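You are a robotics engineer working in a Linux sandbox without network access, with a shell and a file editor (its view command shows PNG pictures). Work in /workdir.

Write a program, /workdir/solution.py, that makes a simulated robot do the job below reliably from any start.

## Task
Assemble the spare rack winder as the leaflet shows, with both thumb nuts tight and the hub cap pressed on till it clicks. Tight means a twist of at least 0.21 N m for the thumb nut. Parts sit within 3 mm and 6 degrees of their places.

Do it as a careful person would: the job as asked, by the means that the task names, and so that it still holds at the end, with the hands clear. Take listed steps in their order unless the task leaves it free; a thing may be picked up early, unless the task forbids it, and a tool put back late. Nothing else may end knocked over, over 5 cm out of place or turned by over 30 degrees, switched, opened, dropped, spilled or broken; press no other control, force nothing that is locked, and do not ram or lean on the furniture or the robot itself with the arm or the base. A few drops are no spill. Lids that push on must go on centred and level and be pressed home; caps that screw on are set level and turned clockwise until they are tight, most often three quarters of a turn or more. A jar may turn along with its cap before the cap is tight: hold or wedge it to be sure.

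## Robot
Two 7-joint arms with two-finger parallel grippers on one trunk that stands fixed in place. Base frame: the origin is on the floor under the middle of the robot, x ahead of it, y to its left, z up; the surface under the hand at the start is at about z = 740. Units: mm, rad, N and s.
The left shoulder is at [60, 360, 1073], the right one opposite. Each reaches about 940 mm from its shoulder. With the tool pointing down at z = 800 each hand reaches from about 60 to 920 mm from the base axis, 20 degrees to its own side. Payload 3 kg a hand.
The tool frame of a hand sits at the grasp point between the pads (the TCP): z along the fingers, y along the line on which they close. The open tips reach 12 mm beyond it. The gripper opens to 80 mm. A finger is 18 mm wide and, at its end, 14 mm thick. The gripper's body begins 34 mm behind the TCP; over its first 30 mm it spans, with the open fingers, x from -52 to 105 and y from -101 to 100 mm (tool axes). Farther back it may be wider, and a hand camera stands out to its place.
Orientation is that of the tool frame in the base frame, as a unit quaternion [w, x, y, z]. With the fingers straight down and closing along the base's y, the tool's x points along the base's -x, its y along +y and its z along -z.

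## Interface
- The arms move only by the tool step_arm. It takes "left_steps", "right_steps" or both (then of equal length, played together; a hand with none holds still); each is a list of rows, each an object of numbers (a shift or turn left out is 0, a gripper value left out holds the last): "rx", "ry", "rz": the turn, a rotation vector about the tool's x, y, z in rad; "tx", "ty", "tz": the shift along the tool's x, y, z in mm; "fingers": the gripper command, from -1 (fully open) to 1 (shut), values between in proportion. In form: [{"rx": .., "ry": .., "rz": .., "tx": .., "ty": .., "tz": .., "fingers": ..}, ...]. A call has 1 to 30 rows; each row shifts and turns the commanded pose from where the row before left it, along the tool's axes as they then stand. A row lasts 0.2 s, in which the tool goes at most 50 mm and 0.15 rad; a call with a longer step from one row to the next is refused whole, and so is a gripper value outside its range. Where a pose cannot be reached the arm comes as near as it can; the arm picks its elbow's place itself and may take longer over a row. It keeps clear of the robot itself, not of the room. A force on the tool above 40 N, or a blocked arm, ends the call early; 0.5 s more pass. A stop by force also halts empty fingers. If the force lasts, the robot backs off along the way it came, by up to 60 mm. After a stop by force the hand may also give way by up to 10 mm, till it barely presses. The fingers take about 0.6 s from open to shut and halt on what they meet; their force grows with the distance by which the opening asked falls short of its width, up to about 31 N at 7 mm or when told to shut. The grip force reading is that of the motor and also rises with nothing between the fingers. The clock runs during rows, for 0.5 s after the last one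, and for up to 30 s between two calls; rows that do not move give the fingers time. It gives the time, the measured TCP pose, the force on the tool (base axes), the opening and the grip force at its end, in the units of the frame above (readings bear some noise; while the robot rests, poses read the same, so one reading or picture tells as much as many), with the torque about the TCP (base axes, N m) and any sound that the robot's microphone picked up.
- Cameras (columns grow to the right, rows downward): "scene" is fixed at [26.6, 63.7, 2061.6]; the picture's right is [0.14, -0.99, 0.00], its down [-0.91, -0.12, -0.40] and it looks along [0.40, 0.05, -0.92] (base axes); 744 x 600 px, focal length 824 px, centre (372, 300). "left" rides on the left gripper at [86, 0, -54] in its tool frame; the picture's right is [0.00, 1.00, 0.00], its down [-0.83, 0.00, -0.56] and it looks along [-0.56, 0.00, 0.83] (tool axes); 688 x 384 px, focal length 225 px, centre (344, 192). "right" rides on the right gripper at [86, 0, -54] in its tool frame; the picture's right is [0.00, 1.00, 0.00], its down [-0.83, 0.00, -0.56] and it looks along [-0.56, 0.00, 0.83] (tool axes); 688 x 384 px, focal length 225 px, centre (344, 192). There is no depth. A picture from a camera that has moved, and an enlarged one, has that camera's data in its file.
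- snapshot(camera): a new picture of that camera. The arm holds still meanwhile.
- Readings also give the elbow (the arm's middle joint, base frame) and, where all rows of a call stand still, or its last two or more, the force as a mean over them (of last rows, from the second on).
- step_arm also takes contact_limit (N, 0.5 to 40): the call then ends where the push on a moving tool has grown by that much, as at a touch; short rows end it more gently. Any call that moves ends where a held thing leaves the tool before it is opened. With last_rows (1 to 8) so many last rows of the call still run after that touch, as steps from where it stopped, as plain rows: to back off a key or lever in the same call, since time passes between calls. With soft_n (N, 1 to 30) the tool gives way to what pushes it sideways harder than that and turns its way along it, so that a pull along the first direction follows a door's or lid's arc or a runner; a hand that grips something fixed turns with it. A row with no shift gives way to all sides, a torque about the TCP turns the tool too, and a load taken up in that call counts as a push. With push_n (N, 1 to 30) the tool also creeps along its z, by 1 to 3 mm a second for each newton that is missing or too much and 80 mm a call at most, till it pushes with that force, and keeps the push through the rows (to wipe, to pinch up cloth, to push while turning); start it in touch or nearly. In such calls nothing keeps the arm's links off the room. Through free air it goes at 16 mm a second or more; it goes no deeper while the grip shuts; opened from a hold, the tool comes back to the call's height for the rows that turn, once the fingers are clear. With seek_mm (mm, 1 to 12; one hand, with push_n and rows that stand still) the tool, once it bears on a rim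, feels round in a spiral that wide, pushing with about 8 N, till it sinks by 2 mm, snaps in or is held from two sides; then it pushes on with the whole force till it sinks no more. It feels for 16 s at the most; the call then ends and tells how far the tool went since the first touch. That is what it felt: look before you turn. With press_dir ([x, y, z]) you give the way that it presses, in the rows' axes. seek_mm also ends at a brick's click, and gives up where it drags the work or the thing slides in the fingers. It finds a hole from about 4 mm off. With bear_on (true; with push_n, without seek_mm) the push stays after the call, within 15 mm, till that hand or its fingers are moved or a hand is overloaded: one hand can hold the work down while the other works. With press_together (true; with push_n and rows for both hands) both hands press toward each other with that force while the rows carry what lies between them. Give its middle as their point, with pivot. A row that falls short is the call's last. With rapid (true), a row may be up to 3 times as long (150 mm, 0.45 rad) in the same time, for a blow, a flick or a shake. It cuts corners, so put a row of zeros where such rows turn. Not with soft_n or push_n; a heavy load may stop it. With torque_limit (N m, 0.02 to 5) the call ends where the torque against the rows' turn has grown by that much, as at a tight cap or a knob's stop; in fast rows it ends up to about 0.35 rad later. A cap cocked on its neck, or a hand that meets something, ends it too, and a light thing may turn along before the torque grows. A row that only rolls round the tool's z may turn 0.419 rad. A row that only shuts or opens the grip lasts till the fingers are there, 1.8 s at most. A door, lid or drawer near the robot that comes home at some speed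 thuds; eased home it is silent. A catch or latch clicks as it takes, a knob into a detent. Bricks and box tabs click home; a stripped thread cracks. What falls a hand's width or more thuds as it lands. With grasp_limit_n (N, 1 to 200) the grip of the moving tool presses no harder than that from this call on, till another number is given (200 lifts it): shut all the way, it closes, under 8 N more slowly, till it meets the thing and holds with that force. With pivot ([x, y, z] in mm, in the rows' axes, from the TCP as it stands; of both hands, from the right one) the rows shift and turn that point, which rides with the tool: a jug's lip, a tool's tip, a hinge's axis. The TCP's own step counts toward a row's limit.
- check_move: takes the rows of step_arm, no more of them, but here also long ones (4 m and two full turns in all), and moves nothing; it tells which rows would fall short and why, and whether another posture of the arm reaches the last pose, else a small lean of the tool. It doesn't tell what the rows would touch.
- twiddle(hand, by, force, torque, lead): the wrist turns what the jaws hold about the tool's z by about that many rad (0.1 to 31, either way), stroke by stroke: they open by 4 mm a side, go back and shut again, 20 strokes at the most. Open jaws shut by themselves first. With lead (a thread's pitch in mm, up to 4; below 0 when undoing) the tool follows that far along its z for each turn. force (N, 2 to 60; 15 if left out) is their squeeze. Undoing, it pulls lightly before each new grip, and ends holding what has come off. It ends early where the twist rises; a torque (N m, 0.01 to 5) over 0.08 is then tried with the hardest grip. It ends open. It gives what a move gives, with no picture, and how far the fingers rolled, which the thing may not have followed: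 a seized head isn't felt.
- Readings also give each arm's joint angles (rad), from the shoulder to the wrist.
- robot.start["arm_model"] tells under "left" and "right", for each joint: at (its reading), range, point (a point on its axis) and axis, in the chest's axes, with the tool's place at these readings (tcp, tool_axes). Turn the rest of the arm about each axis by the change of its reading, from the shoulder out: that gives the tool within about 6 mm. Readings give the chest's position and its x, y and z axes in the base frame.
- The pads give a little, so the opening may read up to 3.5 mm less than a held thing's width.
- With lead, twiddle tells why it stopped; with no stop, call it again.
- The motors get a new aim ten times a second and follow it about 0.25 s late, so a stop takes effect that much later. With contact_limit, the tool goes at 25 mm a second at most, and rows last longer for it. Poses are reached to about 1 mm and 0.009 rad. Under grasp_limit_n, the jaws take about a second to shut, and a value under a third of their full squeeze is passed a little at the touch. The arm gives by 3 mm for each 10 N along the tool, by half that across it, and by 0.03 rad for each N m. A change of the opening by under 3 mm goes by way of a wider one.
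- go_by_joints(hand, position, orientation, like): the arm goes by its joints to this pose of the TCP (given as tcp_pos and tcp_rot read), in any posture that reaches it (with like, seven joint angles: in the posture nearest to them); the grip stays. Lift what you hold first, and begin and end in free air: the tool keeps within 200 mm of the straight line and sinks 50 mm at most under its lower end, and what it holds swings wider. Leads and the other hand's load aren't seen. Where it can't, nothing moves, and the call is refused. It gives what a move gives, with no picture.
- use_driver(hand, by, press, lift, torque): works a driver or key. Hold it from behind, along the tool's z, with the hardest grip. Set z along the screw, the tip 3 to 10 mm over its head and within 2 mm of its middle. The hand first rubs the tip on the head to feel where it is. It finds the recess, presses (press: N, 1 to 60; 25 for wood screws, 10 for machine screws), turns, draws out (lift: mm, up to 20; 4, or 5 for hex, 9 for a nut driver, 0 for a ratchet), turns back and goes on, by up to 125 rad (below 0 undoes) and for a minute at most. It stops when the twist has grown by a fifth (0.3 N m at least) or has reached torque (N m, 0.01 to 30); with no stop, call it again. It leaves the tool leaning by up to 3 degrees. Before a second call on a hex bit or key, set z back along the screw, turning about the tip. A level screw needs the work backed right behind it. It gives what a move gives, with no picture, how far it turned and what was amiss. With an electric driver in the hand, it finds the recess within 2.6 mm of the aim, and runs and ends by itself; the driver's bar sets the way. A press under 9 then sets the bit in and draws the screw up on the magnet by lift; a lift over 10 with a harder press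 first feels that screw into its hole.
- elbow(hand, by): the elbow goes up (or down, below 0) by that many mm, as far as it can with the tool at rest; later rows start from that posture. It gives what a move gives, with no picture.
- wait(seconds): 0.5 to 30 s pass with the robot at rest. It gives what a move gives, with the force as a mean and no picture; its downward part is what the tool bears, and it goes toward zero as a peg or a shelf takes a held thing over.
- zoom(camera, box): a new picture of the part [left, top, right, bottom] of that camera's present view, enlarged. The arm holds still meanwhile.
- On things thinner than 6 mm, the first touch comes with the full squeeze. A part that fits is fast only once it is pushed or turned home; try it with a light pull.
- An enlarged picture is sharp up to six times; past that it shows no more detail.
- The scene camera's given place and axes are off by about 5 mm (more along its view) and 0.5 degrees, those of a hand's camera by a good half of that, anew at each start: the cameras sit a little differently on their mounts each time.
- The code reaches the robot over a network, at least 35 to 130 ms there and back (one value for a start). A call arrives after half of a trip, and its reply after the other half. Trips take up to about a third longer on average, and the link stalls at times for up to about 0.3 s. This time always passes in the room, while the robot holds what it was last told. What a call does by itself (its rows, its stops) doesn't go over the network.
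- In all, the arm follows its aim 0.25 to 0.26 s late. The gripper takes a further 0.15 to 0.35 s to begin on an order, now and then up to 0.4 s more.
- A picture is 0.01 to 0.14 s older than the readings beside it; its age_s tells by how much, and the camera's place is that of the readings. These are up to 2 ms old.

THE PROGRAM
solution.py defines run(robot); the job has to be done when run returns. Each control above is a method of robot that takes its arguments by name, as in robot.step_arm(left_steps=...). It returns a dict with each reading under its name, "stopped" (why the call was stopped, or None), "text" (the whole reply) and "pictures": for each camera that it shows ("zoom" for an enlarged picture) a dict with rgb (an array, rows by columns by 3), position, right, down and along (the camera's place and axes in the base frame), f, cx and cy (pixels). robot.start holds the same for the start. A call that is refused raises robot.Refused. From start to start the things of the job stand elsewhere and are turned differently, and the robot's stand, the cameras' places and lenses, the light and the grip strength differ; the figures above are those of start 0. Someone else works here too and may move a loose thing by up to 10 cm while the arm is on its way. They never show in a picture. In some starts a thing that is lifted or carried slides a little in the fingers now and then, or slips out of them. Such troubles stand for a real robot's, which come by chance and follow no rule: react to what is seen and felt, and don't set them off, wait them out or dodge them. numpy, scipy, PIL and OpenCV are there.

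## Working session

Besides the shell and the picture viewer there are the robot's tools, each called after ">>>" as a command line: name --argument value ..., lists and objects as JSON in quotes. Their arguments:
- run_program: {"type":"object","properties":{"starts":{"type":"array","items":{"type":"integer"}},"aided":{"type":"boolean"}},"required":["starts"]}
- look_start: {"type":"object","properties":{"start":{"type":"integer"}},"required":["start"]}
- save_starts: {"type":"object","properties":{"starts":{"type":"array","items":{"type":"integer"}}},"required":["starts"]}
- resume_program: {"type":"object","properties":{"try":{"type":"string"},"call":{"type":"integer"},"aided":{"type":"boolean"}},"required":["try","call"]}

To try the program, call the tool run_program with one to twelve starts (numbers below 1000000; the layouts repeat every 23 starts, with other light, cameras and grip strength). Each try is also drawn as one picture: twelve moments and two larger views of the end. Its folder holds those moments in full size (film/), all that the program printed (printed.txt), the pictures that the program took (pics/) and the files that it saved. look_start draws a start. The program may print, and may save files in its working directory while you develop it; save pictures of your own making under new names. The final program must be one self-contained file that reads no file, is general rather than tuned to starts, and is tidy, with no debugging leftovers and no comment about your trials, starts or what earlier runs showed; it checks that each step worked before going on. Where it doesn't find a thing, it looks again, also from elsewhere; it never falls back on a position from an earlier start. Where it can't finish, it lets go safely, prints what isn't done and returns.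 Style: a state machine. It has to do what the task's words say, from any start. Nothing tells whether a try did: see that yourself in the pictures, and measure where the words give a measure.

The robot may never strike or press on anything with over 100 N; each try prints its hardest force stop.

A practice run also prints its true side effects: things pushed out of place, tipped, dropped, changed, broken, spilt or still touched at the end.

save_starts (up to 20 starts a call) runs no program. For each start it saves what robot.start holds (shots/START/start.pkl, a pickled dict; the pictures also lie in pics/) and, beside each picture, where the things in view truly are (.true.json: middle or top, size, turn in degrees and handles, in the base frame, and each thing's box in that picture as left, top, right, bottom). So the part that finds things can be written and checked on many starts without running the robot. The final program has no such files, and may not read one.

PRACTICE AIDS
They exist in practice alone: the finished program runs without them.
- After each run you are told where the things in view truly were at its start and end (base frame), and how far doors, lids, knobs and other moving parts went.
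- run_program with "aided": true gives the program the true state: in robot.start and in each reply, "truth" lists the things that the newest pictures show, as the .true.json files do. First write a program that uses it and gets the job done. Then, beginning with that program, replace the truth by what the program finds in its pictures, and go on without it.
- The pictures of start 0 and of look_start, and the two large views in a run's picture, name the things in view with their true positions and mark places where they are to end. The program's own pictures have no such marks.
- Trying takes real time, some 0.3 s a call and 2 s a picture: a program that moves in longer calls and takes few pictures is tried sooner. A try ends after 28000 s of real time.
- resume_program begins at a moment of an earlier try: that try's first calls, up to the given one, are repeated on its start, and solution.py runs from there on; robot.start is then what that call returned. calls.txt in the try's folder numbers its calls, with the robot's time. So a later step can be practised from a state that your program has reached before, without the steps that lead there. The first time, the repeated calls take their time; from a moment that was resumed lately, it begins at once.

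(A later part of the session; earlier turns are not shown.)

```bash
cd /workdir && cat src/j_job.py
```

```text
# --------------------------------------------------------------------------
# The state machine
# --------------------------------------------------------------------------

State = Enum("State", "FIND_PLATE CALIBRATE SURVEY CHOOSE INSPECT PLAN GRASP CARRY ALIGN INSERT PRESS RELEASE "
                      "SET_DOWN CHECK SCREW TIGHTEN ADJUST RELOCATE ADVANCE RECOVER LET_GO FINISH DONE")
LOOK_ALIKES = {K_NUT: (K_NUT, K_SMALL), K_SMALL: (K_SMALL, K_NUT)}
AIMED_TORQUE, TIGHT_TORQUE = 0.32, 0.25  # N m, with a margin over the 0.21 asked for
PRESS_FORCE = 28.0
STROKE = 124.0
PATIENCE = 90


class Job:
    """Each state is a method that does its work and returns the next state."""

    def __init__(self, robot):
        self.link = Link(robot)
        self.arms = [Arm(self.link, "left"), Arm(self.link, "right")]
        self.bench = Bench()
        self.agenda = list(AGENDA)
        self.done = set()       # steps that were seen to be right
        self.fastened = set()   # steps whose nut was felt tight, or whose cap was heard to click
        self.views = []         # views that are kept for the next state
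        self.thing = self.grip = self.placing = self.trouble = None
        self.holding = self.clamped = False
        self.begin_step()

    def begin_step(self):
        self.visits = dict.fromkeys(State, 0)
        self.shunned, self.refuted, self.gate = [], [], 0

    @property
    def step(self):
        return self.agenda[0]

    def run(self, state=State.FIND_PLATE):
        while state is not State.DONE:
            self.visits[state] += 1
            weary = sum(self.visits.values()) > PATIENCE or self.visits[State.SURVEY] > 5
            if weary and state not in (State.ADVANCE, State.FINISH):
                state = State.FINISH if self.visits[State.LET_GO] else State.LET_GO
                self.visits[State.LET_GO] += 1
            state = self.perform(state)
        for step in dict.fromkeys(AGENDA):
            if step not in self.done:
                print(f"Not done: {step}.")

    def perform(self, state):
        try:
            return getattr(self, state.name.lower())()
        except Trouble as trouble:
            print(f"{state.name.lower()}: {trouble}")
            self.trouble = trouble
            return State.DONE if state is State.FINISH else State.RECOVER

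    # Helpers

    def use(self, arm):
        """Makes an arm the working one, with the other out of its way."""
        for other in self.arms:
            if other is not arm:
                self.arm = other
                other.park(self.bench.chart())
        self.arm = arm
        return arm

    def arms_in_turn(self):
        for arm in sorted(self.arms, key=lambda arm: arm is not self.arm):
            yield self.use(arm)

    def handier_arm(self, point):
        return self.use(min(self.arms, key=lambda arm: max(arm.stretch(hand_down(point)), 660) - (arm is self.arm)))

    def snapshot_from(self, tool):
        """A whole picture from a pose, or from the nearest one that is safe and within reach."""
        chart = self.bench.chart()
        while self.arm.stretch(tool) > 690:
            tool = pose(20 * unit((self.arm.shoulder - tool[:3, 3]) * (1, 1, 0))) @ tool
        self.arm.travel(self.arm.above(tool, chart, FULLY_OPEN), chart, FULLY_OPEN)
        return self.arm.snapshot()

    def view_of(self, body, margin, slant, earlier=(), others=(), apart=35):
        """An enlarged view of a body from a good viewpoint."""
        (shape, where), chart = body, self.bench.chart()
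        point = apply(where, shape.centre)
        radius = np.linalg.norm((apply(where, shape.corners) - point)[:, :2], axis=1).max() + 4
        self.arm.travel(self.arm.viewpoint(point, radius, chart, slant, earlier, apart), chart, FULLY_OPEN)
        return self.arm.look(shape, where, margin, others)

    def watch_plate(self, others=()):
        """Brings the wall plate's pose up to date from where the hand is, and tells whether it was there."""
        view = self.arm.look(PLATE, self.bench.plate, 8, self.bench.bodies()[1:] + list(others))
        where, match = follow_plate(self.bench.plate, [view])
        if match > 0.3:
            self.bench.plate = where
        return match > 0.3

    def watch_held(self):
        """Brings the held part's pose in the hand up to date."""
        arm, kind = self.arm, self.step.kind
        if abs(arm.opening - self.grip.hold.width + 1) > 5:
            raise Trouble(f"the {kind.name} is no longer in the fingers")
        view = arm.look(kind.shape, arm.tool @ self.grip.held, 25 if kind is K_CRANK else 12)
        self.thing = follow_held(kind, self.grip, view)
        self.carry_as(inverse(arm.tool) @ self.thing.where)

    def carry_as(self, held):
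        self.grip = self.grip._replace(held=held)
        self.arm.load = apply(held, self.step.kind.shape.sample)

    def close_on(self, tool, hold):
        """Comes down on a part from straight above and grips it; tells whether it is held as it should be."""
        arm, opening = self.arm, self.arm.opening
        arm.settle(raised(tool, arm.tool[2, 3] - tool[2, 3]))
        self.clamped = True
        arm.lower(arm.tool[2, 3] - tool[2, 3], 6)
        if arm.tool[2, 3] > tool[2, 3] + 3:
            return False
        arm.grip(0)
        if -5 < arm.opening - hold.width < 3:
            return True
        arm.grip(opening)
        return False

    def withdraw(self, opening):
        """Opens the fingers and takes the hand clear of everything: back from the part if it leans, then up."""
        arm, chart = self.arm, self.bench.chart()
        if arm.opening < opening - 2:
            arm.grip(opening)
        if self.clamped and tilt_of(-arm.tool[:3, 2]) > 28:
            back = arm.tool @ shift(z=-22)
            arm.go(raised(back, max(chart.under_hand(arm, back, TIGHT), 0)), stride=8)
        arm.load, self.holding, self.clamped = np.zeros((0, 3)), False, False
        arm.rise(arm.above(arm.tool, chart, opening, 20)[2, 3] - arm.tool[2, 3])

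    def way(self, start, tool, opening, chart):
        """The poses on the way from a start over the bench and down to a tool pose."""
        return self.arm.route(start, tool, chart, opening) + [tool]

    # Getting to know the bench

    def find_plate(self):
        """Looks down on the middle of the bench with both hands, from other places each time."""
        offset = 45 * turn(EZ, 140 * self.visits[State.FIND_PLATE])[:3, 0] * (self.visits[State.FIND_PLATE] > 1)
        self.bench.plate, self.views = None, []
        for arm in self.arms_in_turn():
            views = [self.snapshot_from(hand_down(offset + (560, y * arm.side, 960))) for y in (270, 90)]
            arm.camera.learn_wood(views)
            self.views += views
        scan = Scan(self.views)
        plates = [plate for plate in sightings(K_PLATE, K_PLATE.rests[0], scan, out_of_reach()) if plate.likeness > 0.5]
        if not plates:
            return State.FIND_PLATE
        self.bench.plate = lying_flat(likeliest(plates).where)
        self.bench.adopt(scan)
        return State.CALIBRATE

    def calibrate(self):
        """Fits both cameras' mounts on the wall plate, trying it both ways round."""
        plate, cameras = self.bench.plate, [arm.camera for arm in self.arms]
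        views = [view for view in self.views if view.shows(apply(plate, PLATE.sample)).mean() > 0.6]
        for _ in self.arms_in_turn():
            own = []
            for _ in range(3):
                own.append(self.view_of((PLATE, plate), 15, 38, own, apart=42))
            views += own
        given, results = [camera.mount for camera in cameras], []
        for half_turn in (0, 180):
            where = calibrate(PLATE, plate @ turn(EZ, half_turn), views, (10, 10, 8, 8, 6, 6, 4, 4, 3, 2, 1.5, 1, 1, 0.7))
            matches = [agreement(PLATE, where, [view]) for view in views]
            results.append((np.mean(matches), min(matches), where, [camera.mount for camera in cameras]))
            for camera, mount in zip(cameras, given):
                camera.mount = mount
        mean, worst, self.bench.plate, mounts = max(results, key=by_cost)
        self.views = []
        if mean < 0.45 or worst < 0.25:
            return State.FIND_PLATE
        for camera, mount in zip(cameras, mounts):
            camera.mount, camera.calibrated = mount, True
        return State.SURVEY

    def survey(self):
        """Sweeps the bench with both cameras and recognises the parts that are still needed."""
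        bench, again = self.bench, self.visits[State.SURVEY] - 1
        x, y = bench.plate[:2, 3] + (15, 50) * turn(EZ, 140 * again)[:2, 0] * (again > 0)
        near = [hand_down((min(x - 110, 520), y, 945), pitch=25)] * 3
        far = [hand_down((x + 50, y, 935))] * 3
        views = []
        for arm in self.arms_in_turn():
            own = [self.snapshot_from(shift(y=arm.side * out) @ tool)
                   for tool, out in zip(far + near, (110, 340, 560, 560, 340, 110))]
            arm.camera.learn_wood(own)
            views += own
        scan = Scan(views)
        taken = scan.furniture & ~footprint(PLATE, bench.plate, 10) | out_of_reach()
        for shape, where in bench.winder()[again % 2:]:
            taken |= footprint(shape, where, 4)
        for thing in self.refuted:
            taken |= footprint(*thing.body)
        self.refuted = self.refuted[-2:] * (again % 3 != 2)
        bench.loose = recognise([step.kind for step in set(AGENDA) - set(bench.mounted)], scan, taken)
        bench.adopt(scan)
        return State.CHOOSE

    def relocate(self):
        """Looks for the wall plate from higher up and elsewhere, since it is not where it was."""
        bench, arm, views = self.bench, self.arm, []
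        arm.rise(TABLE + 200 - arm.tool[2, 3])
        for sideways in (-60, 60):
            tool = arm.tool if self.holding else hand_down(bench.plate[:3, 3] + (-90, 0, 220))
            arm.travel(shift(-20, sideways) @ tool, bench.chart())
            views.append(arm.snapshot())
        where, _ = follow_plate(bench.plate, views, span=120)
        for view in views:
            view.blockers += [(step.kind.plain, where @ place) for step, place in bench.mounted.items()]
        where, match = follow_plate(where, views)
        if match < 0.3:
            return State.RELOCATE
        bench.plate = where
        bench.clear(PLATE, where, 10)
        return State.CARRY if self.holding else State.CHOOSE

    # Fetching a part

    def choose(self):
        """Picks the part for the step: of two alike, the one on the side of its post."""
        bench, step = self.bench, self.step
        if step in bench.mounted:
            return State.CHECK
        things = [thing for thing in bench.loose if thing.kind is step.kind]
        things = things or [thing for thing in bench.loose
                            if thing.kind in LOOK_ALIKES.get(step.kind, ()) and not thing.examined]
        if not things:
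            return State.SURVEY
        self.thing = max(things, key=lambda thing: apply(inverse(bench.plate), thing.centre)[0] * step.place[0, 3])
        return State.INSPECT

    def inspect(self):
        """Looks closely at the chosen thing from two sides, or from three when in doubt."""
        bench, thing, views = self.bench, self.thing, []
        self.handier_arm(thing.centre)
        for slant in (20, 45, 35):
            views.append(self.view_of(thing.body, 16, slant, views, bench.bodies(without=thing)))
            if len(views) > 1:
                seen = likeliest(examine(kind, thing, bench.floor[cells(thing.centre)], views)
                                 for kind in LOOK_ALIKES.get(thing.kind, [thing.kind]))
                if not 0.35 < seen.likeness < 0.62:
                    break
        bench.loose.remove(thing)
        if seen.likeness < 0.5:
            print(f"The {thing.kind.name} is not where it seemed to be.")
            self.refuted.append(thing)
            return State.SURVEY
        self.thing = straightened(seen)
        if seen.kind is self.step.kind and self.step.offset(bench.plate, self.thing.where) < 3:
            bench.mounted[self.step] = inverse(bench.plate) @ self.thing.where
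            return State.CHECK
        bench.loose.append(self.thing)
        bench.clear(*self.thing.body, 10 + 15 * self.visits[State.PLAN] * (self.grip is None))
        return State.PLAN if seen.kind is self.step.kind else State.CHOOSE

    def plan(self):
        """Finds the cheapest grasp and placing that the robot says it can reach."""
        chart, failed = self.bench.chart(), []
        options = grasps(self.arms, self.thing, chart, self.bench.chart(without=self.thing), self.shunned)
        options = sorted((grasp._replace(cost=grasp.cost + 5 * (grasp.arm is not self.arm)) for grasp in options),
                         key=by_cost)
        self.grip = None
        for _, grasp, placing in plans(options, self.step, self.bench, self.arms) if options else ():
            if len(failed) > 15:
                break
            if any(arm is grasp.arm and max(turn_between(a, grasp.tool), turn_between(b, placing.tool)) < 25
                   for arm, a, b in failed):
                continue
            arm = self.use(grasp.arm)
            if arm.can_follow(self.way(arm.tool, grasp.tool, grasp.opening, chart)
                              + self.way(grasp.tool, placing.tool, grasp.opening, chart)):
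                self.grip, self.thing.where = grasp, grasp.tool @ grasp.held
                return State.GRASP
            failed.append((arm, grasp.tool, placing.tool))
        raise Stuck(f"there is no way to take the {self.thing.kind.name}")

    def grasp(self):
        """Checks from above that the part is still there, then grips and lifts it."""
        bench, arm, grip, thing = self.bench, self.arm, self.grip, self.thing
        chart = bench.chart()
        arm.travel(arm.above(grip.tool, chart, grip.opening, 25), chart, grip.opening)
        seen = follow_loose(thing, arm.look(*thing.body, 10, bench.bodies(without=thing)))
        if seen.likeness < 0.5 and self.visits[State.GRASP] % 3:
            print(f"The {thing.kind.name} does not show under the hand.")
            return State.INSPECT
        where = seen.where if seen.likeness >= 0.5 else thing.where
        tool = pose((where @ inverse(grip.held))[:3, 3], grip.tool[:3, :3])
        if not self.close_on(tool, grip.hold):
            print(f"The fingers did not close on the {thing.kind.name}.")
            self.shunned.append((arm, grip.tool))
            self.withdraw(0)
            return State.INSPECT
        bench.loose.remove(thing)
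        held = inverse(arm.tool) @ where
        self.carry_as(shift(y=-apply(held, grip.hold.point)[1]) @ held)
        self.holding, self.clamped = True, False
        arm.rise(arm.above(arm.tool, bench.chart(), arm.opening, 40)[2, 3] - arm.tool[2, 3])
        return State.CARRY

    def carry(self):
        """Sees how the part lies in the fingers and takes it over its post, or else over a free spot."""
        bench, arm, step = self.bench, self.arm, self.step
        self.watch_held()
        chart, grip = bench.chart(), self.grip._replace(tool=arm.tool)
        for find in (lambda: mountings(grip, step, bench.plate, chart) * (self.gate >= 0),
                     lambda: set_downs(grip, step.kind, bench.free_spots(self.arms), chart)):
            for self.placing in sorted(find(), key=by_cost)[:8]:
                if arm.can_follow(self.way(arm.tool, self.placing.tool, arm.opening, chart)):
                    arm.travel(arm.above(self.placing.tool, chart, arm.opening, 20), chart)
                    self.gate = 0
                    return State.ALIGN if self.placing.step else State.SET_DOWN
        raise Stuck(f"there is nowhere to put the {step.kind.name}")

    def set_down(self):
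        """Lowers the held part onto the bench, to be taken again in a better way."""
        arm = self.arm
        self.watch_held()
        arm.lower(arm.tool[2, 3] - self.placing.tool[2, 3] + 1, 4)
        self.thing = Thing(self.step.kind, arm.tool @ self.grip.held)
        self.bench.loose.append(self.thing)
        self.clamped = True
        self.withdraw(release_opening(self.grip.hold) + 6)
        self.shunned = []
        return State.INSPECT

    # Putting it on

    def align(self):
        """Brings the part's bore just over the next tip, by sight of the part and of the wall plate."""
        bench, arm, step = self.bench, self.arm, self.step
        self.watch_held()
        if not self.watch_plate([self.thing.body]):
            return State.RELOCATE
        part = self.thing.where
        goal = raised(bench.plate @ step.place @ turn(EZ, self.placing.spin), step.gates[self.gate] + 3 - step.seat)
        correction = swing(part[:3, 2], EZ)
        spin = 0 if step.kind.round else wrap(heading(goal[:3, 0]) - heading((correction @ part)[:3, 0]))
        tilt = angle_between(part[:3, 2], EZ)
        if tilt > 8 or abs(spin) > 10 or np.linalg.norm((goal - part)[:2, 3]) > 15:
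            return State.CARRY
        if tilt < (1 if step.kind is K_COVER else 2):
            correction = np.eye(4)
        tool = pose(goal[:3, 3]) @ turn(EZ, spin) @ correction @ pose(-part[:3, 3]) @ arm.tool
        height = arm.tool[2, 3] - tool[2, 3]
        if height > 12:
            arm.go(raised(tool, height))
            if arm.lower(height, 6):
                raise Trouble("the hand met something on its way down")
        arm.settle(tool)
        return State.INSERT

    def insert(self):
        """Lowers the part over the tip. If it lands on the tip, the hand looks, feels round and looks again."""
        arm, step, tip = self.arm, self.step, TABLE + self.step.gates[self.gate]

        def bottom():
            return (arm.tool @ self.grip.held)[2, 3]

        def centred(slack):
            self.watch_held()
            self.watch_plate([self.thing.body])
            return step.offset(self.bench.plate, self.thing.where) < slack

        last = self.gate == len(step.gates) - 1
        aim = (self.placing.tool @ self.grip.held)[2, 3] if last else TABLE + step.gates[self.gate + 1] + 4
        aim += 2.7 * (step is CAP_STEP)
        engaged, on = max(tip - 8, aim + 2.5), True
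        if arm.lower(bottom() - aim, 10):
            on = centred(3)
            if on and bottom() > engaged:
                arm.seek()
                arm.rise(aim - bottom() if step.kind is not K_NUT else 0)
                on = centred(2.5) and bottom() < engaged
        if arm.opening < self.grip.hold.width - 6:
            raise Trouble(f"the {step.kind.name} is no longer in the fingers")
        if not on:
            print(f"The {step.kind.name} did not go on.")
            arm.rise(tip + 10 - bottom())
            self.gate = -1 if self.visits[State.INSERT] % 5 == 0 else self.gate
            return State.CARRY if self.gate < 0 else State.ALIGN
        if not last:
            self.gate += 1
            return State.ALIGN
        self.bench.mounted[step] = inverse(self.bench.plate) @ arm.tool @ self.grip.held
        arm.load, self.holding, self.clamped = np.zeros((0, 3)), False, True
        return State.PRESS if step is CAP_STEP else State.RELEASE

    def press(self):
        """Presses the gripped cap down, a millimetre at a time, until it is heard to click."""
        arm, rest = self.arm, self.arm.read("force")[2]
        for _ in range(20):
            arm.go(raised(arm.tool, -1))
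            if re.search(r"heard:.*(snap|click)", self.link.now["text"]):
                self.fastened.add(self.step)
                break
            if arm.read("force")[2] > PRESS_FORCE + min(rest, 0) + 3 * (self.visits[State.PRESS] - 1):
                break
        return State.RELEASE

    def release(self):
        self.withdraw(release_opening(self.grip.hold))
        return State.CHECK

    def check(self):
        """Measures by sight where the step's part sits, and decides what it still needs."""
        bench, step, views = self.bench, self.step, []
        low = bench.plate @ step.place @ turn(EZ, heading(bench.mounted[step][:3, 0]) - (step.spin or 0))
        self.handier_arm(low[:3, 3])
        for slant in (40, 30, 50):
            views.append(self.view_of((step.kind.plain, low), 22, slant, views, bench.winder(without=step)))
            if len(views) == 1 and not self.watch_plate():
                return State.RELOCATE
            seen = follow_mounted(step, bench.plate, views)
            place = inverse(bench.plate) @ seen.where
            high = place[2, 3] - step.seat
            askew = 0 if step.spin is None else wrap(heading(place[:3, 0]) - step.spin)
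            expected = step.kind is K_NUT and step not in self.fastened or high < 1.8
            if seen.likeness > 0.4 and (expected or len(views) > 1):
                break
        if seen.likeness < 0.22 or high < -2.5:
            print(f"The {step} does not show.")
            if step in self.done:
                return State.ADVANCE
            del bench.mounted[step]
            return State.SURVEY
        bench.mounted[step] = place
        self.done.discard(step)
        if step.kind is K_NUT:
            return State.ADVANCE if step in self.fastened and high < 1.8 else State.SCREW
        if high > 1.8 or abs(askew) > 3 or step is CAP_STEP and step not in self.fastened:
            return State.ADJUST
        return State.ADVANCE

    def adjust(self):
        """Grips the part on its post, turns it toward its place (a round one just a little), and pushes it down."""
        bench, step = self.bench, self.step
        place = bench.mounted[step]
        thing = Thing(step.kind, bench.plate @ place)
        angle = 13.0 if step.spin is None else np.clip(wrap(step.spin - heading(place[:3, 0])), -95, 95)
        sweep = np.array([about(thing.where[:3, 3], turn(EZ, a)) for a in np.linspace(0, angle, int(abs(angle) / 5) + 2)])
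        chart, around, options = bench.chart(), bench.chart(without=step), []
        capped = step is CRANK_STEP and CAP_STEP in bench.mounted
        candidates = grasps(self.arms, thing, chart, around, self.shunned)
        for grasp in distinct([grasp for grasp in candidates if grasp.hold.point[0] > 60 or not capped], 15)[:400]:
            arm, tools = grasp.arm, sweep @ grasp.tool
            lift = around.lift(arm, tools, finger_points(grasp.opening), TIGHT)
            if lift.max() < 0.5 and np.ptp(arm.twist(tools)) < 180:
                options.append((grasp.cost + arm.strain(tools).max() + 5 * (arm is not self.arm), grasp, -lift[-1]))
        for cost, grasp, room in sorted(options, key=by_cost)[:8]:
            arm = self.use(grasp.arm)
            way = self.way(arm.tool, grasp.tool, grasp.opening, chart) + list(sweep @ grasp.tool)
            if cost < np.inf and arm.can_follow(way):
                break
        else:
            raise Stuck(f"there is no way to take hold of the {step}")
        self.grip = grasp
        arm.travel(arm.above(grasp.tool, chart, grasp.opening, 25), chart, grasp.opening)
        if not self.close_on(grasp.tool, grasp.hold):
            self.shunned.append((arm, grasp.tool))
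            self.withdraw(0)
            return State.CHECK
        if step is CAP_STEP:
            return State.PRESS
        arm.play(rows_through(sweep @ arm.tool, 10, 0.1) + [PAUSE], contact_limit=8)
        if place[2, 3] > step.seat + 1.8:
            arm.lower(min(place[2, 3] - step.seat + 1, room), 10)
        bench.mounted[step] = place @ turn(EZ, angle)
        return State.RELEASE

    # The thumb nuts

    def over_nut(self, yaw):
        nut = self.bench.plate @ self.bench.mounted[self.step]
        hold = HOLDS[K_NUT][0]
        return hand_down(nut[:3, 3] + (hold.at + hold.depth) * EZ, heading(self.bench.plate[:3, 0]) + yaw)

    def screw(self):
        """Runs the nut down its stud, stroke by stroke, till it resists. The fingers stay clear of the shaft."""
        bench, step, hold = self.bench, self.step, HOLDS[K_NUT][0]
        self.fastened.discard(step)
        strokes = [(arm.strain(np.array([self.over_nut(middle + a) for a in (STROKE / 2, 0, -STROKE / 2)])).sum()
                    + 5 * (arm is not self.arm), arm, middle) for arm in self.arms for middle in (0, 180)]
        cost, arm, middle = min(strokes, key=by_cost)
        if cost == np.inf:
            raise Stuck(f"the {step} is out of reach")
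        self.use(arm)
        first, opening, chart = middle + STROKE / 2, hold.width + 13, bench.chart()
        self.grip = Grasp(0, arm, self.over_nut(first), opening, hold, 0, None)
        arm.travel(arm.above(self.over_nut(first), chart, opening, 25), chart, opening)
        if not self.watch_plate():
            return State.RELOCATE
        if not self.close_on(self.over_nut(first), hold):
            return State.RELEASE
        for stroke in range(36):
            height = bench.mounted[step][2, 3]
            count = 6 if height > step.seat + 1.3 else 12
            rows = [{"rz": float(np.radians(STROKE) / count), "tz": 0.43 / count}] * count
            push = [{"tz": 1.0}] * int(height > THREAD_START - 1)
            resisted = arm.play([fingers_row(0)] + push + rows, torque_limit=0.12)
            back = np.radians(arm.twist(arm.tool) - arm.twist(self.over_nut(first)))
            count = int(abs(back) / 0.37) + 1
            arm.play([fingers_row(opening)] + [{"rz": float(back / count)}] * count + [{"tz": -1.0}] * len(push) + [PAUSE])
            bench.mounted[step] = raised(bench.mounted[step], -0.43)
            if resisted or stroke % 2 == 0:
                self.watch_nut()
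                arm.settle(self.over_nut(first))
            if resisted:
                return State.TIGHTEN
        raise Trouble(f"the {step} does not run down")

    def watch_nut(self):
        bench, step = self.bench, self.step
        if not self.watch_plate():
            raise Trouble("the wall plate is not where it was")
        view = self.arm.look(NUT, bench.plate @ bench.mounted[step], 8)
        height = (inverse(bench.plate) @ follow_mounted(step, bench.plate, [view]).where)[2, 3]
        expected = bench.mounted[step][2, 3]
        bench.mounted[step] = raised(step.place, np.clip(height, expected - 1, expected + 1.5) - step.seat)

    def tighten(self):
        """Turns on in small steps, reading the twist at the wrist. The pads slip over the nut's lobes at last."""
        arm, torques, peak = self.arm, [], 0.0
        arm.grip(0)
        while peak < AIMED_TORQUE and len(torques) < 45:
            arm.play([{"rz": 0.04}])
            torques.append(arm.read("wrist_torque")[2])
            peak = max(peak, sum(torques[-3:]) / 3)
        if peak > TIGHT_TORQUE:
            self.fastened.add(self.step)
        return State.RELEASE

    # Going on, and what to do about trouble

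    def advance(self):
        step = self.agenda.pop(0)
        if step not in self.done:
            print(f"In place: {step}.")
        self.done.add(step)
        self.begin_step()
        return State.CHOOSE if self.agenda else State.FINISH

    def recover(self):
        """Gets the hand clear, and works out from the fingers whether a part is still held."""
        arm = self.arm
        self.link.call("wait", seconds=1)
        if self.holding and arm.opening < self.grip.hold.width - 6:
            print(f"The {self.step.kind.name} has slipped out of the fingers.")
            self.withdraw(0)
            return State.SURVEY
        if self.holding:
            arm.rise(arm.above(arm.tool, self.bench.chart(), arm.opening, 25)[2, 3] - arm.tool[2, 3])
        else:
            self.withdraw(release_opening(self.grip.hold) if self.clamped else 0)
        if isinstance(self.trouble, Stuck):
            self.trouble = None
            arm.unwind()
        if self.holding:
            return State.CARRY
        return State.CHOOSE if arm.camera.calibrated else State.FIND_PLATE

    def let_go(self):
        """Gives up: a held part is put on the bench, and the hand is taken clear."""
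        if self.holding:
            self.gate = -1
            if self.carry() is State.SET_DOWN:
                self.set_down()
        else:
            self.withdraw(release_opening(self.grip.hold) if self.clamped else 0)
        return State.FINISH

    def finish(self):
        if self.holding:
            self.arm.lower(self.arm.tool[2, 3] - TABLE, 4)
            self.withdraw(release_opening(self.grip.hold))
        self.use(self.arm).park(self.bench.chart())
        return State.DONE


def run(robot):
    Job(robot).run()
```

```bash
cd /workdir && cat src/a_geom.py src/b_parts.py src/c_view.py
```

```text
"""Assembles the spare rack winder.

The hand cameras are calibrated on the wall plate and the bench is surveyed. Then a state machine (class Job)
takes the leaflet's steps in order: look closely, plan a grasp, pick, put on, and check by sight.
"""
import itertools
import re
from collections import namedtuple
from enum import Enum

import cv2
import numpy as np
from scipy import ndimage
from scipy.linalg import block_diag
from scipy.spatial import ConvexHull
from scipy.spatial.transform import Rotation

# --------------------------------------------------------------------------
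# Poses (4 x 4 matrices, mm; angles in degrees unless a rotation vector)
# --------------------------------------------------------------------------

EX, EY, EZ = np.eye(3)


def unit(v):
    return v / np.maximum(np.linalg.norm(v, axis=-1, keepdims=True), 1e-9)


def pose(position=(0, 0, 0), rotation=None):
    out = np.eye(4)
    out[:3, 3] = position
    if rotation is not None:
        out[:3, :3] = rotation
    return out


def from_rotvec(v):
    return cv2.Rodrigues(np.array(v, float))[0]


def to_rotvec(rotation):
    return Rotation.from_matrix(rotation[:3, :3]).as_rotvec()


def turn(axis, degrees):
    return pose(rotation=from_rotvec(axis * np.radians(degrees)))


def shift(x=0.0, y=0.0, z=0.0):
    return pose((x, y, z))


def inverse(p):
    return pose(-p[:3, :3].T @ p[:3, 3], p[:3, :3].T)


def apply(p, points):
    return np.asarray(points, float) @ p[:3, :3].T + p[:3, 3]


def angle_between(a, b):
    return float(np.degrees(np.arccos(np.clip(unit(a) @ unit(b), -1, 1))))


def heading(v):
    return float(np.degrees(np.arctan2(v[1], v[0])))


def wrap(degrees, period=360.0):
    return (degrees + period / 2) % period - period / 2


def swing(a, b):
    """The smallest rotation that takes direction a to direction b."""
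    axis = np.cross(a, b)
    if np.linalg.norm(axis) < 1e-9:
        axis = np.cross(a, EX if abs(a[0]) < 0.9 else EY)
    return turn(unit(axis), angle_between(a, b))


def about(point, rotation):
    """A rotation about a point."""
    return pose(point) @ rotation @ pose(-np.asarray(point, float))


def turn_between(a, b):
    """The angle of the rotation from one pose to another."""
    return float(np.degrees(np.arccos(np.clip(((a[:3, :3] * b[:3, :3]).sum() - 1) / 2, -1, 1))))


def lattice(*axes):
    return np.array(list(itertools.product(*axes)), float)


def hand_down(position, yaw=0.0, pitch=0.0):
    """Fingers down; at yaw 0 the camera is on the robot's side; pitch raises the camera."""
    return pose(position) @ turn(EZ, yaw) @ turn(EY, 180 + pitch)


# --------------------------------------------------------------------------
# Shapes
# --------------------------------------------------------------------------

def polar(radii, degrees, centre=(0, 0)):
    a = np.radians(degrees)
    return np.stack([radii * np.cos(a), radii * np.sin(a)], 1) + centre


def circle(radius, centre=(0, 0), count=36):
    return polar(radius, np.arange(count) * 360 / count, centre)


def toothed(count, profile):
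    """An outline that repeats the profile's (share of the pitch, radius) corners."""
    share, radius = np.array(profile, float).T
    return polar(np.tile(radius, count), ((np.arange(count)[:, None] + share) * 360 / count).ravel())


def oblong(x0, x1, y0, y1, radius=0.0):
    corners = [(x1 - radius, y1 - radius), (x0 + radius, y1 - radius),
               (x0 + radius, y0 + radius), (x1 - radius, y0 + radius)]
    if not radius:
        return np.array(corners, float)
    return np.vstack([polar(radius, 90 * k + np.linspace(0, 90, 7), c) for k, c in enumerate(corners)])


def at_height(outline, z):
    return np.column_stack([outline, np.full(len(outline), float(z))])


class Solid:
    """A body lofted through (outline, height) rings; `core` is a convex outline inside it."""

    def __init__(self, *rings, core=None):
        self.rings = np.array([at_height(outline, z) for outline, z in rings])
        self.corners = self.rings.reshape(-1, 3)
        inner = self.corners if core is None else np.vstack([at_height(core, rings[k][1]) for k in (0, -1)])
        self.planes = np.unique(ConvexHull(inner).equations.round(4), axis=0)

    def edges(self):
        """Each edge as start, end and the normals of the two faces that meet in it."""
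        lo, ahead = self.rings, np.roll(self.rings, -1, 1)
        sides = unit(np.cross(ahead[:-1] - lo[:-1], lo[1:] - lo[:-1]))
        lid = np.broadcast_to(EZ, sides[:1].shape)
        faces = np.concatenate([-lid, sides, lid])
        around = (lo, ahead, faces[:-1], faces[1:])
        upward = (lo[:-1], lo[1:], np.roll(sides, 1, 1), sides)
        return [np.vstack([a.reshape(-1, 3), b.reshape(-1, 3)]) for a, b in zip(around, upward)]


def prism(outline, z0, z1, core=None):
    return Solid((outline, z0), (outline, z1), core=core)


def lathe(*profile, centre=(0, 0)):
    return Solid(*[(circle(radius, centre), z) for radius, z in profile])


def rod(radius, z0, z1, centre=(0, 0)):
    return lathe((radius, z0), (radius, z1), centre=centre)


class Shape:
    """Solids, and outlines drawn on their level faces as (outline, height, +1 on top or -1 below)."""

    def __init__(self, solids, marks=(), spacing=1.2):
        self.solids = solids
        self.corners = np.vstack([s.corners for s in solids])
        self.centre = (self.corners.min(0) + self.corners.max(0)) / 2
        self.radius = np.linalg.norm(self.corners - self.centre, axis=1).max()
        edges = [s.edges() for s in solids]
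        for outline, z, side in marks:
            ring = at_height(outline, z)
            normal = np.broadcast_to(side * EZ, ring.shape)
            edges.append([ring, np.roll(ring, -1, 0), normal, normal])
        start, end, n1, n2 = (np.vstack(column) for column in zip(*edges))
        length = np.linalg.norm(end - start, axis=1)
        count = np.maximum(1, np.round(length / spacing)).astype(int)
        edge = np.repeat(np.arange(len(start)), count)
        along = np.concatenate([(np.arange(n) + 0.5) / n for n in count])
        bend = (n1 * n2).sum(1)
        points = start[edge] + along[:, None] * (end - start)[edge]
        keep = np.ones(len(points), bool)
        for s in solids:
            keep &= (points @ s.planes[:, :3].T + s.planes[:, 3]).max(1) > -0.1
        edge, self.points = edge[keep], points[keep]
        self.tangents = unit(end - start)[edge]
        self.n1, self.n2 = n1[edge], n2[edge]
        self.sharp = ((bend < 0.8) | (np.abs(n1[:, 2]) + np.abs(n2[:, 2]) == 2))[edge]
        self.weights = (length / count / spacing)[edge]
        self.sample = self.points[::len(self.points) // 150 + 1]

    def hides(self, points, eye):
        """Which of the points (own axes) lie behind this shape as seen from the eye."""
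        hidden = np.zeros(len(points), bool)
        for s in self.solids:
            outside = points @ s.planes[:, :3].T + (s.planes[:, 3] + 0.15)
            rate = (eye - points) @ s.planes[:, :3].T
            t = -outside / np.where(np.abs(rate) < 1e-9, 1e-9, rate)
            enter = np.where(rate < 0, t, 0).max(1)
            leave = np.where(rate >= 0, t, 1).min(1)
            hidden |= np.maximum(enter, 0) < leave
        return hidden

    def visible(self, eye, most=2000):
        """Indices of the edge points that show from the eye (own axes), thinned to a number."""
        sight = eye - self.points
        f1, f2 = (np.einsum("ij,ij->i", n, sight) > 0 for n in (self.n1, self.n2))
        index = np.flatnonzero((f1 != f2) | (self.sharp & f1))
        if len(index) > most:
            index = index[np.argsort(index * 0.618034 % 1)[:most]]
        return index[~self.hides(self.points[index], eye)]
# --------------------------------------------------------------------------
# The winder. Each part has its origin under its bore, with z up the bore.
# --------------------------------------------------------------------------

TABLE = 740.0
PLATE_TOP = 8.0
# Posts on the wall plate: x, y, radius, height of the tip.
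POSTS = {"left stud": (-72, 0, 3.9, 76.5), "axle": (-20, 0, 3.9, 65.2), "shaft": (25, 0, 3.9, 104),
         "right stud": (72, 0, 3.9, 76.5), "pin": (50, -30, 2.6, 29), "stop": (31, -36.4, 3, 16.5)}


def box(x0, x1, y0, y1, z0, z1):
    return prism(oblong(x0, x1, y0, y1), z0, z1)


def bore(radius, height, x=0.0):
    return [(circle(radius, (x, 0), 24), 0, -1), (circle(radius, (x, 0), 24), height, 1)]


def wheel(teeth, profile, height):
    return prism(toothed(teeth, profile), 0, height, core=circle(min(r for _, r in profile)))


PLATE = Shape(
    [prism(oblong(-104.7, 104.7, -49.9, 49.9, 12), 1.5, PLATE_TOP)]
    + [lathe((r, PLATE_TOP), (r, top - 1), (r - 1, top), centre=(x, y)) for x, y, r, top in POSTS.values()],
    [(circle(2.5, (92 * a, 37 * b), 18), PLATE_TOP, 1) for a in (-1, 1) for b in (-1, 1)]
    + [(oblong(-75.2, -15, -47, -34.7), PLATE_TOP, 1)], spacing=2)
RATCHET = Shape([wheel(12, [(0, 16), (0.06, 12.6)], 10), rod(7.9, 10, 26)], bore(4.4, 26), spacing=0.8)
PAWL = Shape([rod(6.95, 0, 19.8), prism([(4, -4.7), (27.7, -1.3), (24.1, 3), (4, 5.2)], 0.5, 8.8)],
             bore(3.3, 19.8), spacing=0.8)
DRUM = Shape([rod(27, 0.3, 1.8), rod(26.2, 1.8, 12), rod(27, 12, 13.7)], bore(4.4, 13.7))
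LARGE_GEAR = Shape([wheel(44, [(-0.34, 32), (-0.1, 35.3), (0.1, 35.3), (0.34, 32)], 7.8), rod(12, 7.8, 18)],
                   bore(4.3, 18), spacing=1.5)
SMALL_GEAR = Shape([wheel(14, [(-0.32, 9.9), (-0.11, 12.8), (0.11, 12.8), (0.32, 9.9)], 20)], bore(4.4, 20))
SLEEVE = Shape([rod(8.9, 0, 47.3)], bore(4.5, 47.3))
COVER = Shape([box(-86, 86, -22, 22, 0, 7.9)],
              [ring for x in (-72, -20, 25, 72) for ring in bore(4.9, 7.9, x)]
              + [(np.array([(-55, 2.4 * s), (-35, 2.4 * s), (-45, 14.3 * s)]), 7.9, 1) for s in (1, -1)])
NUT = Shape([rod(8, 0, 5), rod(13.55, 5, 15)], bore(4.2, 15), spacing=0.8)
CRANK = Shape([rod(10, 0, 30), prism([(6.5, -7.5), (85.7, -5.8), (85.7, 5.8), (6.5, 7.5)], 22, 30),
               lathe((5.4, 30), (9, 35.7), (9, 67.2), (6.7, 70), centre=(80, 0))], bore(4.4, 30))
CAP = Shape([lathe((10.4, 0), (10.4, 12.8), (6.3, 15), (1, 16))], bore(4.4, 16)[:1], spacing=0.8)

# One finger, from the face of its pad outward along y.
FINGER = Shape([box(-9.5, 9.5, -0.5, 15, -10, 12.5), box(-11, 11, 11, 27, -40, -21),
                Solid((oblong(-11, 11, 15, 27), -27), (oblong(-9.5, 9.5, 8, 15), -10))], spacing=50)


PALM = Shape([Solid((oblong(-30, 30, -102, 102), -66), (oblong(-19, 19, -102, 102), -34))], spacing=50)


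def hand_parts(tool, opening):
    return [(PALM, tool)] + [(FINGER, tool @ turn(EZ, a) @ shift(0, opening / 2, 0)) for a in (0, 180)]
# --------------------------------------------------------------------------
# Pictures and the fitting of shapes to their edges
# --------------------------------------------------------------------------

FLAT = np.eye(6)[:, [0, 1, 5]]


def sample(image, uv):
    """Interpolated values of an image at pixel coordinates of any array shape."""
    flat = (uv.reshape(-1, 2) - 0.5).astype(np.float32)
    rows = -(-len(flat) // 1024)
    grid = np.resize(flat, (rows * 1024, 2)).reshape(rows, 1024, 2)
    out = cv2.remap(image, grid, None, cv2.INTER_LINEAR, borderMode=cv2.BORDER_REPLICATE)
    return out.reshape(rows * 1024, -1)[:len(flat)].reshape(uv.shape[:-1] + image.shape[2:])


def camera_pose(picture):
    axes = np.array([picture[k] for k in ("right", "down", "along")], float).T
    return pose(picture["position"], Rotation.from_matrix(axes).as_matrix())


# Materials by their two log colour ratios, less those of the wooden bench.
WOOD, BEIGE, GREEN, GOLD, RED, BLUE, GREY, STEEL, OTHER, DARK, UNSEEN, EDGE = range(12)
PALETTE = [(WOOD, 0, 0), (WOOD, 0, 0.06), (BEIGE, -0.115, -0.08), (GREEN, -0.46, -0.11), (GREEN, -0.36, -0.13),
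           (GOLD, 0.05, 0.45), (GOLD, -0.1, 0.35), (RED, 0.5, -0.15), (BLUE, -0.55, -0.78), (GREY, -0.17, -0.22),
           (GREY, -0.2, -0.3), (STEEL, -0.27, -0.35), (OTHER, -0.48, -0.48)]


class Camera:
    """A hand's camera: its pose in the tool frame, its lens, and the colour it gives the bench."""

    def __init__(self, picture, tool):
        self.mount = inverse(tool) @ camera_pose(picture)
        self.f, self.middle = picture["f"], np.array([picture["cx"], picture["cy"]], float)
        self.wood, self.calibrated = None, False

    def learn_wood(self, views):
        """Takes the commonest warm colour in the views for the bench."""
        pixels = np.vstack([view.colours(1.2)[::4, ::4].reshape(-1, 3) for view in views])
        pixels = pixels[(pixels[:, 1] > 0.06) & (pixels[:, 1] < 0.4) & (pixels[:, 2] > 0.15) & (pixels[:, 2] < 0.5)]
        for _ in range(3):
            pixels = pixels[np.abs(pixels[:, 1:] - np.median(pixels[:, 1:], 0)).max(1) < 0.08]
        self.wood = np.median(pixels[pixels[:, 0] > np.median(pixels[:, 0])], 0)


class View:
    """One picture. `blockers` are (shape, pose) pairs that may hide what is looked for."""

    def __init__(self, picture, camera, tool, blockers=()):
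        self.rgb, self.camera, self.tool = np.asarray(picture["rgb"]), camera, tool
        self.f, self.middle = picture["f"], np.array([picture["cx"], picture["cy"]], float)
        self.size = np.array(self.rgb.shape[1::-1])
        self.blockers, self.cache = list(blockers), {}

    @property
    def pose(self):
        return self.tool @ self.camera.mount

    @property
    def eye(self):
        return self.pose[:3, 3]

    def project(self, points):
        local = apply(inverse(self.pose), points)
        return self.middle + self.f * local[..., :2] / np.maximum(local[..., 2:], 1e-3)

    def ray(self, uv):
        return unit(self.pose[:3, :3] @ np.append((np.asarray(uv) - self.middle) / self.f, 1))

    def scale(self, point):
        """Pixels to the millimetre at a point."""
        return self.f / max(apply(inverse(self.pose), point)[2], 1.0)

    def shows(self, points, margin=2):
        uv = self.project(points)
        seen = ((uv > margin) & (uv < self.size - margin)).all(-1)
        for shape, where in self.blockers:
            back = inverse(where)
            seen[seen] = ~shape.hides(apply(back, points[seen]), apply(back, self.eye))
        return seen

    def colours(self, blur=0.7):
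        """Log brightness and two log colour ratios, which shadows leave nearly alone."""
        key = ("colours", blur)
        if key not in self.cache:
            r, g, b = cv2.split(np.log(cv2.GaussianBlur(self.rgb.astype(np.float32), (0, 0), blur) + 10))
            self.cache[key] = cv2.merge([(r + g + b) / 3, r - g, g - b])
        return self.cache[key]

    def silhouette(self, things):
        """A mask of the pixels that the (shape, pose) pairs cover."""
        mask = np.zeros(self.rgb.shape[:2], np.uint8)
        for shape, where in things:
            for solid in shape.solids:
                uv = np.clip(self.project(apply(where, solid.corners)), -8000, 8000) - 0.5
                cv2.fillConvexPoly(mask, cv2.convexHull(np.int32(uv * 4)), 1, shift=2)
        return mask

    def materials(self):
        """The material at each pixel."""
        if "materials" not in self.cache:
            light, a, b = cv2.split(self.colours(1.2) - self.camera.wood)
            nearest = np.argmin([2 * (a - pa) ** 2 + (b - pb) ** 2 for _, pa, pb in PALETTE], 0)
            label = np.uint8([entry[0] for entry in PALETTE])[nearest]
            label[np.isin(label, (GREY, STEEL)) & (light < -0.75) | (label <= BEIGE) & (light < -1.1)] = DARK
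            label[cv2.dilate(self.silhouette(self.blockers), np.ones((9, 9))) > 0] = UNSEEN
            self.cache["materials"] = label
        return self.cache["materials"]

    def grain(self, blur):
        """The local edge direction as (cos, sin) of its doubled angle, short where edges are faint."""
        key = ("grain", blur)
        if key not in self.cache:
            image = self.colours(0.7 if blur < 2 else 1.2) * np.float32([1, 2, 2])
            gx, gy = (cv2.Sobel(image, cv2.CV_32F, *d, scale=1 / 8) for d in ((1, 0), (0, 1)))
            xx, xy, yy = ((a * b).sum(2) for a, b in ((gx, gx), (gx, gy), (gy, gy)))
            level = xx + yy + 4 * np.median(xx + yy) + 2e-4
            field = cv2.merge([(xx - yy) / level, 2 * xy / level]).astype(np.float32)
            self.cache[key] = cv2.GaussianBlur(field, (0, 0), blur)
        return self.cache[key]


def trace(shape, where, view, most=600):
    """The shape's visible edge points in a view: places, pixels, unit normals and weights."""
    index = shape.visible(apply(inverse(where), view.eye), most)
    points = apply(where, shape.points[index])
    seen = view.shows(points)
    index, points = index[seen], points[seen]
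    uv = view.project(points)
    step = view.project(points + 0.1 * shape.tangents[index] @ where[:3, :3].T) - uv
    length = np.linalg.norm(step, axis=1) / (0.1 * view.scale(apply(where, shape.centre)))
    return points, uv, unit(step[:, ::-1] * (1, -1)), shape.weights[index] * np.minimum(length, 1)


def find_edges(view, uv, normals, reach):
    """For each pixel, how far along its normal the likeliest edge lies, and how clear it is (0..1)."""
    stride = max(0.7, reach / 10)
    offsets = np.arange(-int(reach / stride) - 2, int(reach / stride) + 3) * stride
    image = view.colours(0.7 if stride < 1.2 else 1.2)
    line = uv[:, None] + offsets[:, None] * normals[:, None]
    side = 1.5 * normals[:, None, ::-1] * (1, -1)
    profile = sum(sample(image, line + k * side) for k in (-1, 0, 1)) * (np.float32([1, 2, 2]) / 3)
    slope = np.linalg.norm(profile[:, 2:] - profile[:, :-2], axis=2)
    left, mid, right = slope[:, :-2], slope[:, 1:-1], slope[:, 2:]
    clear = mid / (mid + 0.12)
    merit = np.where((mid >= left) & (mid >= right), clear, 0) * np.exp(-(offsets[2:-2] / reach) ** 2)
    pick = np.arange(len(uv)), merit.argmax(1)
    fine = 0.5 * (right[pick] - left[pick]) / np.maximum(2 * mid[pick] - left[pick] - right[pick], 1e-6)
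    return offsets[2:-2][pick[1]] + stride * np.clip(fine, -1, 1), np.where(merit[pick] > 0, clear[pick], 0)


def edge_equations(shape, where, view, reach):
    """Linear equations (mm) for the edges' misfit: points, their push directions, misfits, weights."""
    points, uv, normals, weights = trace(shape, where, view)
    if len(points) < 5:
        return np.zeros((0, 3)), np.zeros((0, 3)), np.zeros(0), np.zeros(0)
    scale = view.scale(apply(where, shape.centre))
    window = max(reach * scale, 2.0)
    offset, clear = find_edges(view, uv, normals, window)
    local = apply(inverse(view.pose), points)
    push = np.column_stack([normals, -(normals * local[:, :2]).sum(1) / local[:, 2]]) @ view.pose[:3, :3].T
    size = np.linalg.norm(push, axis=1)
    weights = weights * clear ** 2 / (1 + (offset / (0.35 * window)) ** 2)
    return points, push / size[:, None], offset * local[:, 2] / view.f / size, weights


def moved(where, step, pivot):
    """The pose after a small step (shift, rotation vector) about a pivot."""
    return pose(step[:3]) @ about(pivot, pose(rotation=from_rotvec(step[3:]))) @ where


def fit(shape, where, views, reaches, freedom=np.eye(6), doubt=np.inf, pivot=None):
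    """Draws a pose onto the edges in the views, looking as far as each of the reaches (mm) in turn.

    The columns of `freedom` are the steps allowed; `doubt` is how far the given pose may be off along each.
    """
    own_pivot = shape.centre if pivot is None else apply(inverse(where), pivot)
    damping = freedom.T @ np.diag([0.3] * 3 + [0.3 * shape.radius ** 2] * 3) @ freedom
    gone = np.zeros(freedom.shape[1])
    spring = (0.6 / (gone + doubt)) ** 2
    for reach in reaches:
        pivot = apply(where, own_pivot)
        points, push, misfit, weights = (np.concatenate(column) for column in zip(
            *[edge_equations(shape, where, view, reach) for view in views]))
        rows = np.hstack([push, np.cross(points - pivot, push)]) @ freedom
        normal = rows.T @ (rows * weights[:, None]) + damping + np.diag(spring)
        step = np.linalg.solve(normal, rows.T @ (weights * misfit) - spring * gone)
        where, gone = moved(where, freedom @ step, pivot), gone + step
    return where


def calibrate(shape, where, views, reaches):
    """Fits the cameras' mounts together with the pose of a shape that lies flat on the bench."""
    cameras = list(dict.fromkeys(view.camera for view in views))
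    for reach in reaches:
        size = 3 + 6 * len(cameras)
        normal, right = np.eye(size) * 0.3, np.zeros(size)
        for view in views:
            points, push, misfit, weights = edge_equations(shape, where, view, reach)
            rows, at, axes = np.zeros((len(points), size)), 3 + 6 * cameras.index(view.camera), view.pose[:3, :3]
            rows[:, :3] = np.hstack([push, np.cross(points - where[:3, 3], push) / 50]) @ FLAT
            rows[:, at:at + 6] = -np.hstack([push @ axes, np.cross(points - view.eye, push) @ axes / 400])
            normal += rows.T @ (rows * weights[:, None])
            right += rows.T @ (weights * misfit)
        step = np.linalg.solve(normal, right)
        where = moved(where, FLAT @ (step[:3] / (1, 1, 50)), where[:3, 3])
        for camera, change in zip(cameras, step[3:].reshape(-1, 6)):
            camera.mount = camera.mount @ pose(change[:3], from_rotvec(change[3:] / 400))
    return where


def doubled(normals):
    x, y = normals.T
    return np.column_stack([x * x - y * y, 2 * x * y])


def agreement(shape, where, views, blur=0.8):
    """How well the shape's edges lie on edges of the same direction: about 0 by chance, 1 at best."""
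    total = weight = 0.0
    for view in views:
        _, uv, normals, weights = trace(shape, where, view)
        if len(uv):
            total += weights @ (sample(view.grain(blur), uv) * doubled(normals)).sum(1)
            weight += weights.sum()
    return total / (weight + 5)


def best_of(scored, count):
    """The poses with the highest scores among (score, pose) pairs."""
    return [where for _, where in sorted(scored, key=lambda entry: -entry[0])[:count]]


def best_shift(shape, where, views, shifts, blur):
    """The best agreement over some shifts of the pose, and that pose; blur is in mm."""
    centre = apply(where, shape.centre)
    total, weight = np.zeros(len(shifts)), 2.0
    for view in views:
        _, uv, normals, weights = trace(shape, where, view, 110)
        if len(uv):
            offsets = view.project(centre + shifts) - view.project(centre)
            grain = view.grain(2 ** round(np.log2(max(blur * view.scale(centre), 1))))
            found = sample(grain, uv + offsets[:, None]).reshape(len(shifts), -1)
            total += found @ (doubled(normals) * weights[:, None]).ravel()
            weight += weights.sum()
    return total.max() / weight, pose(shifts[total.argmax()]) @ where
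```

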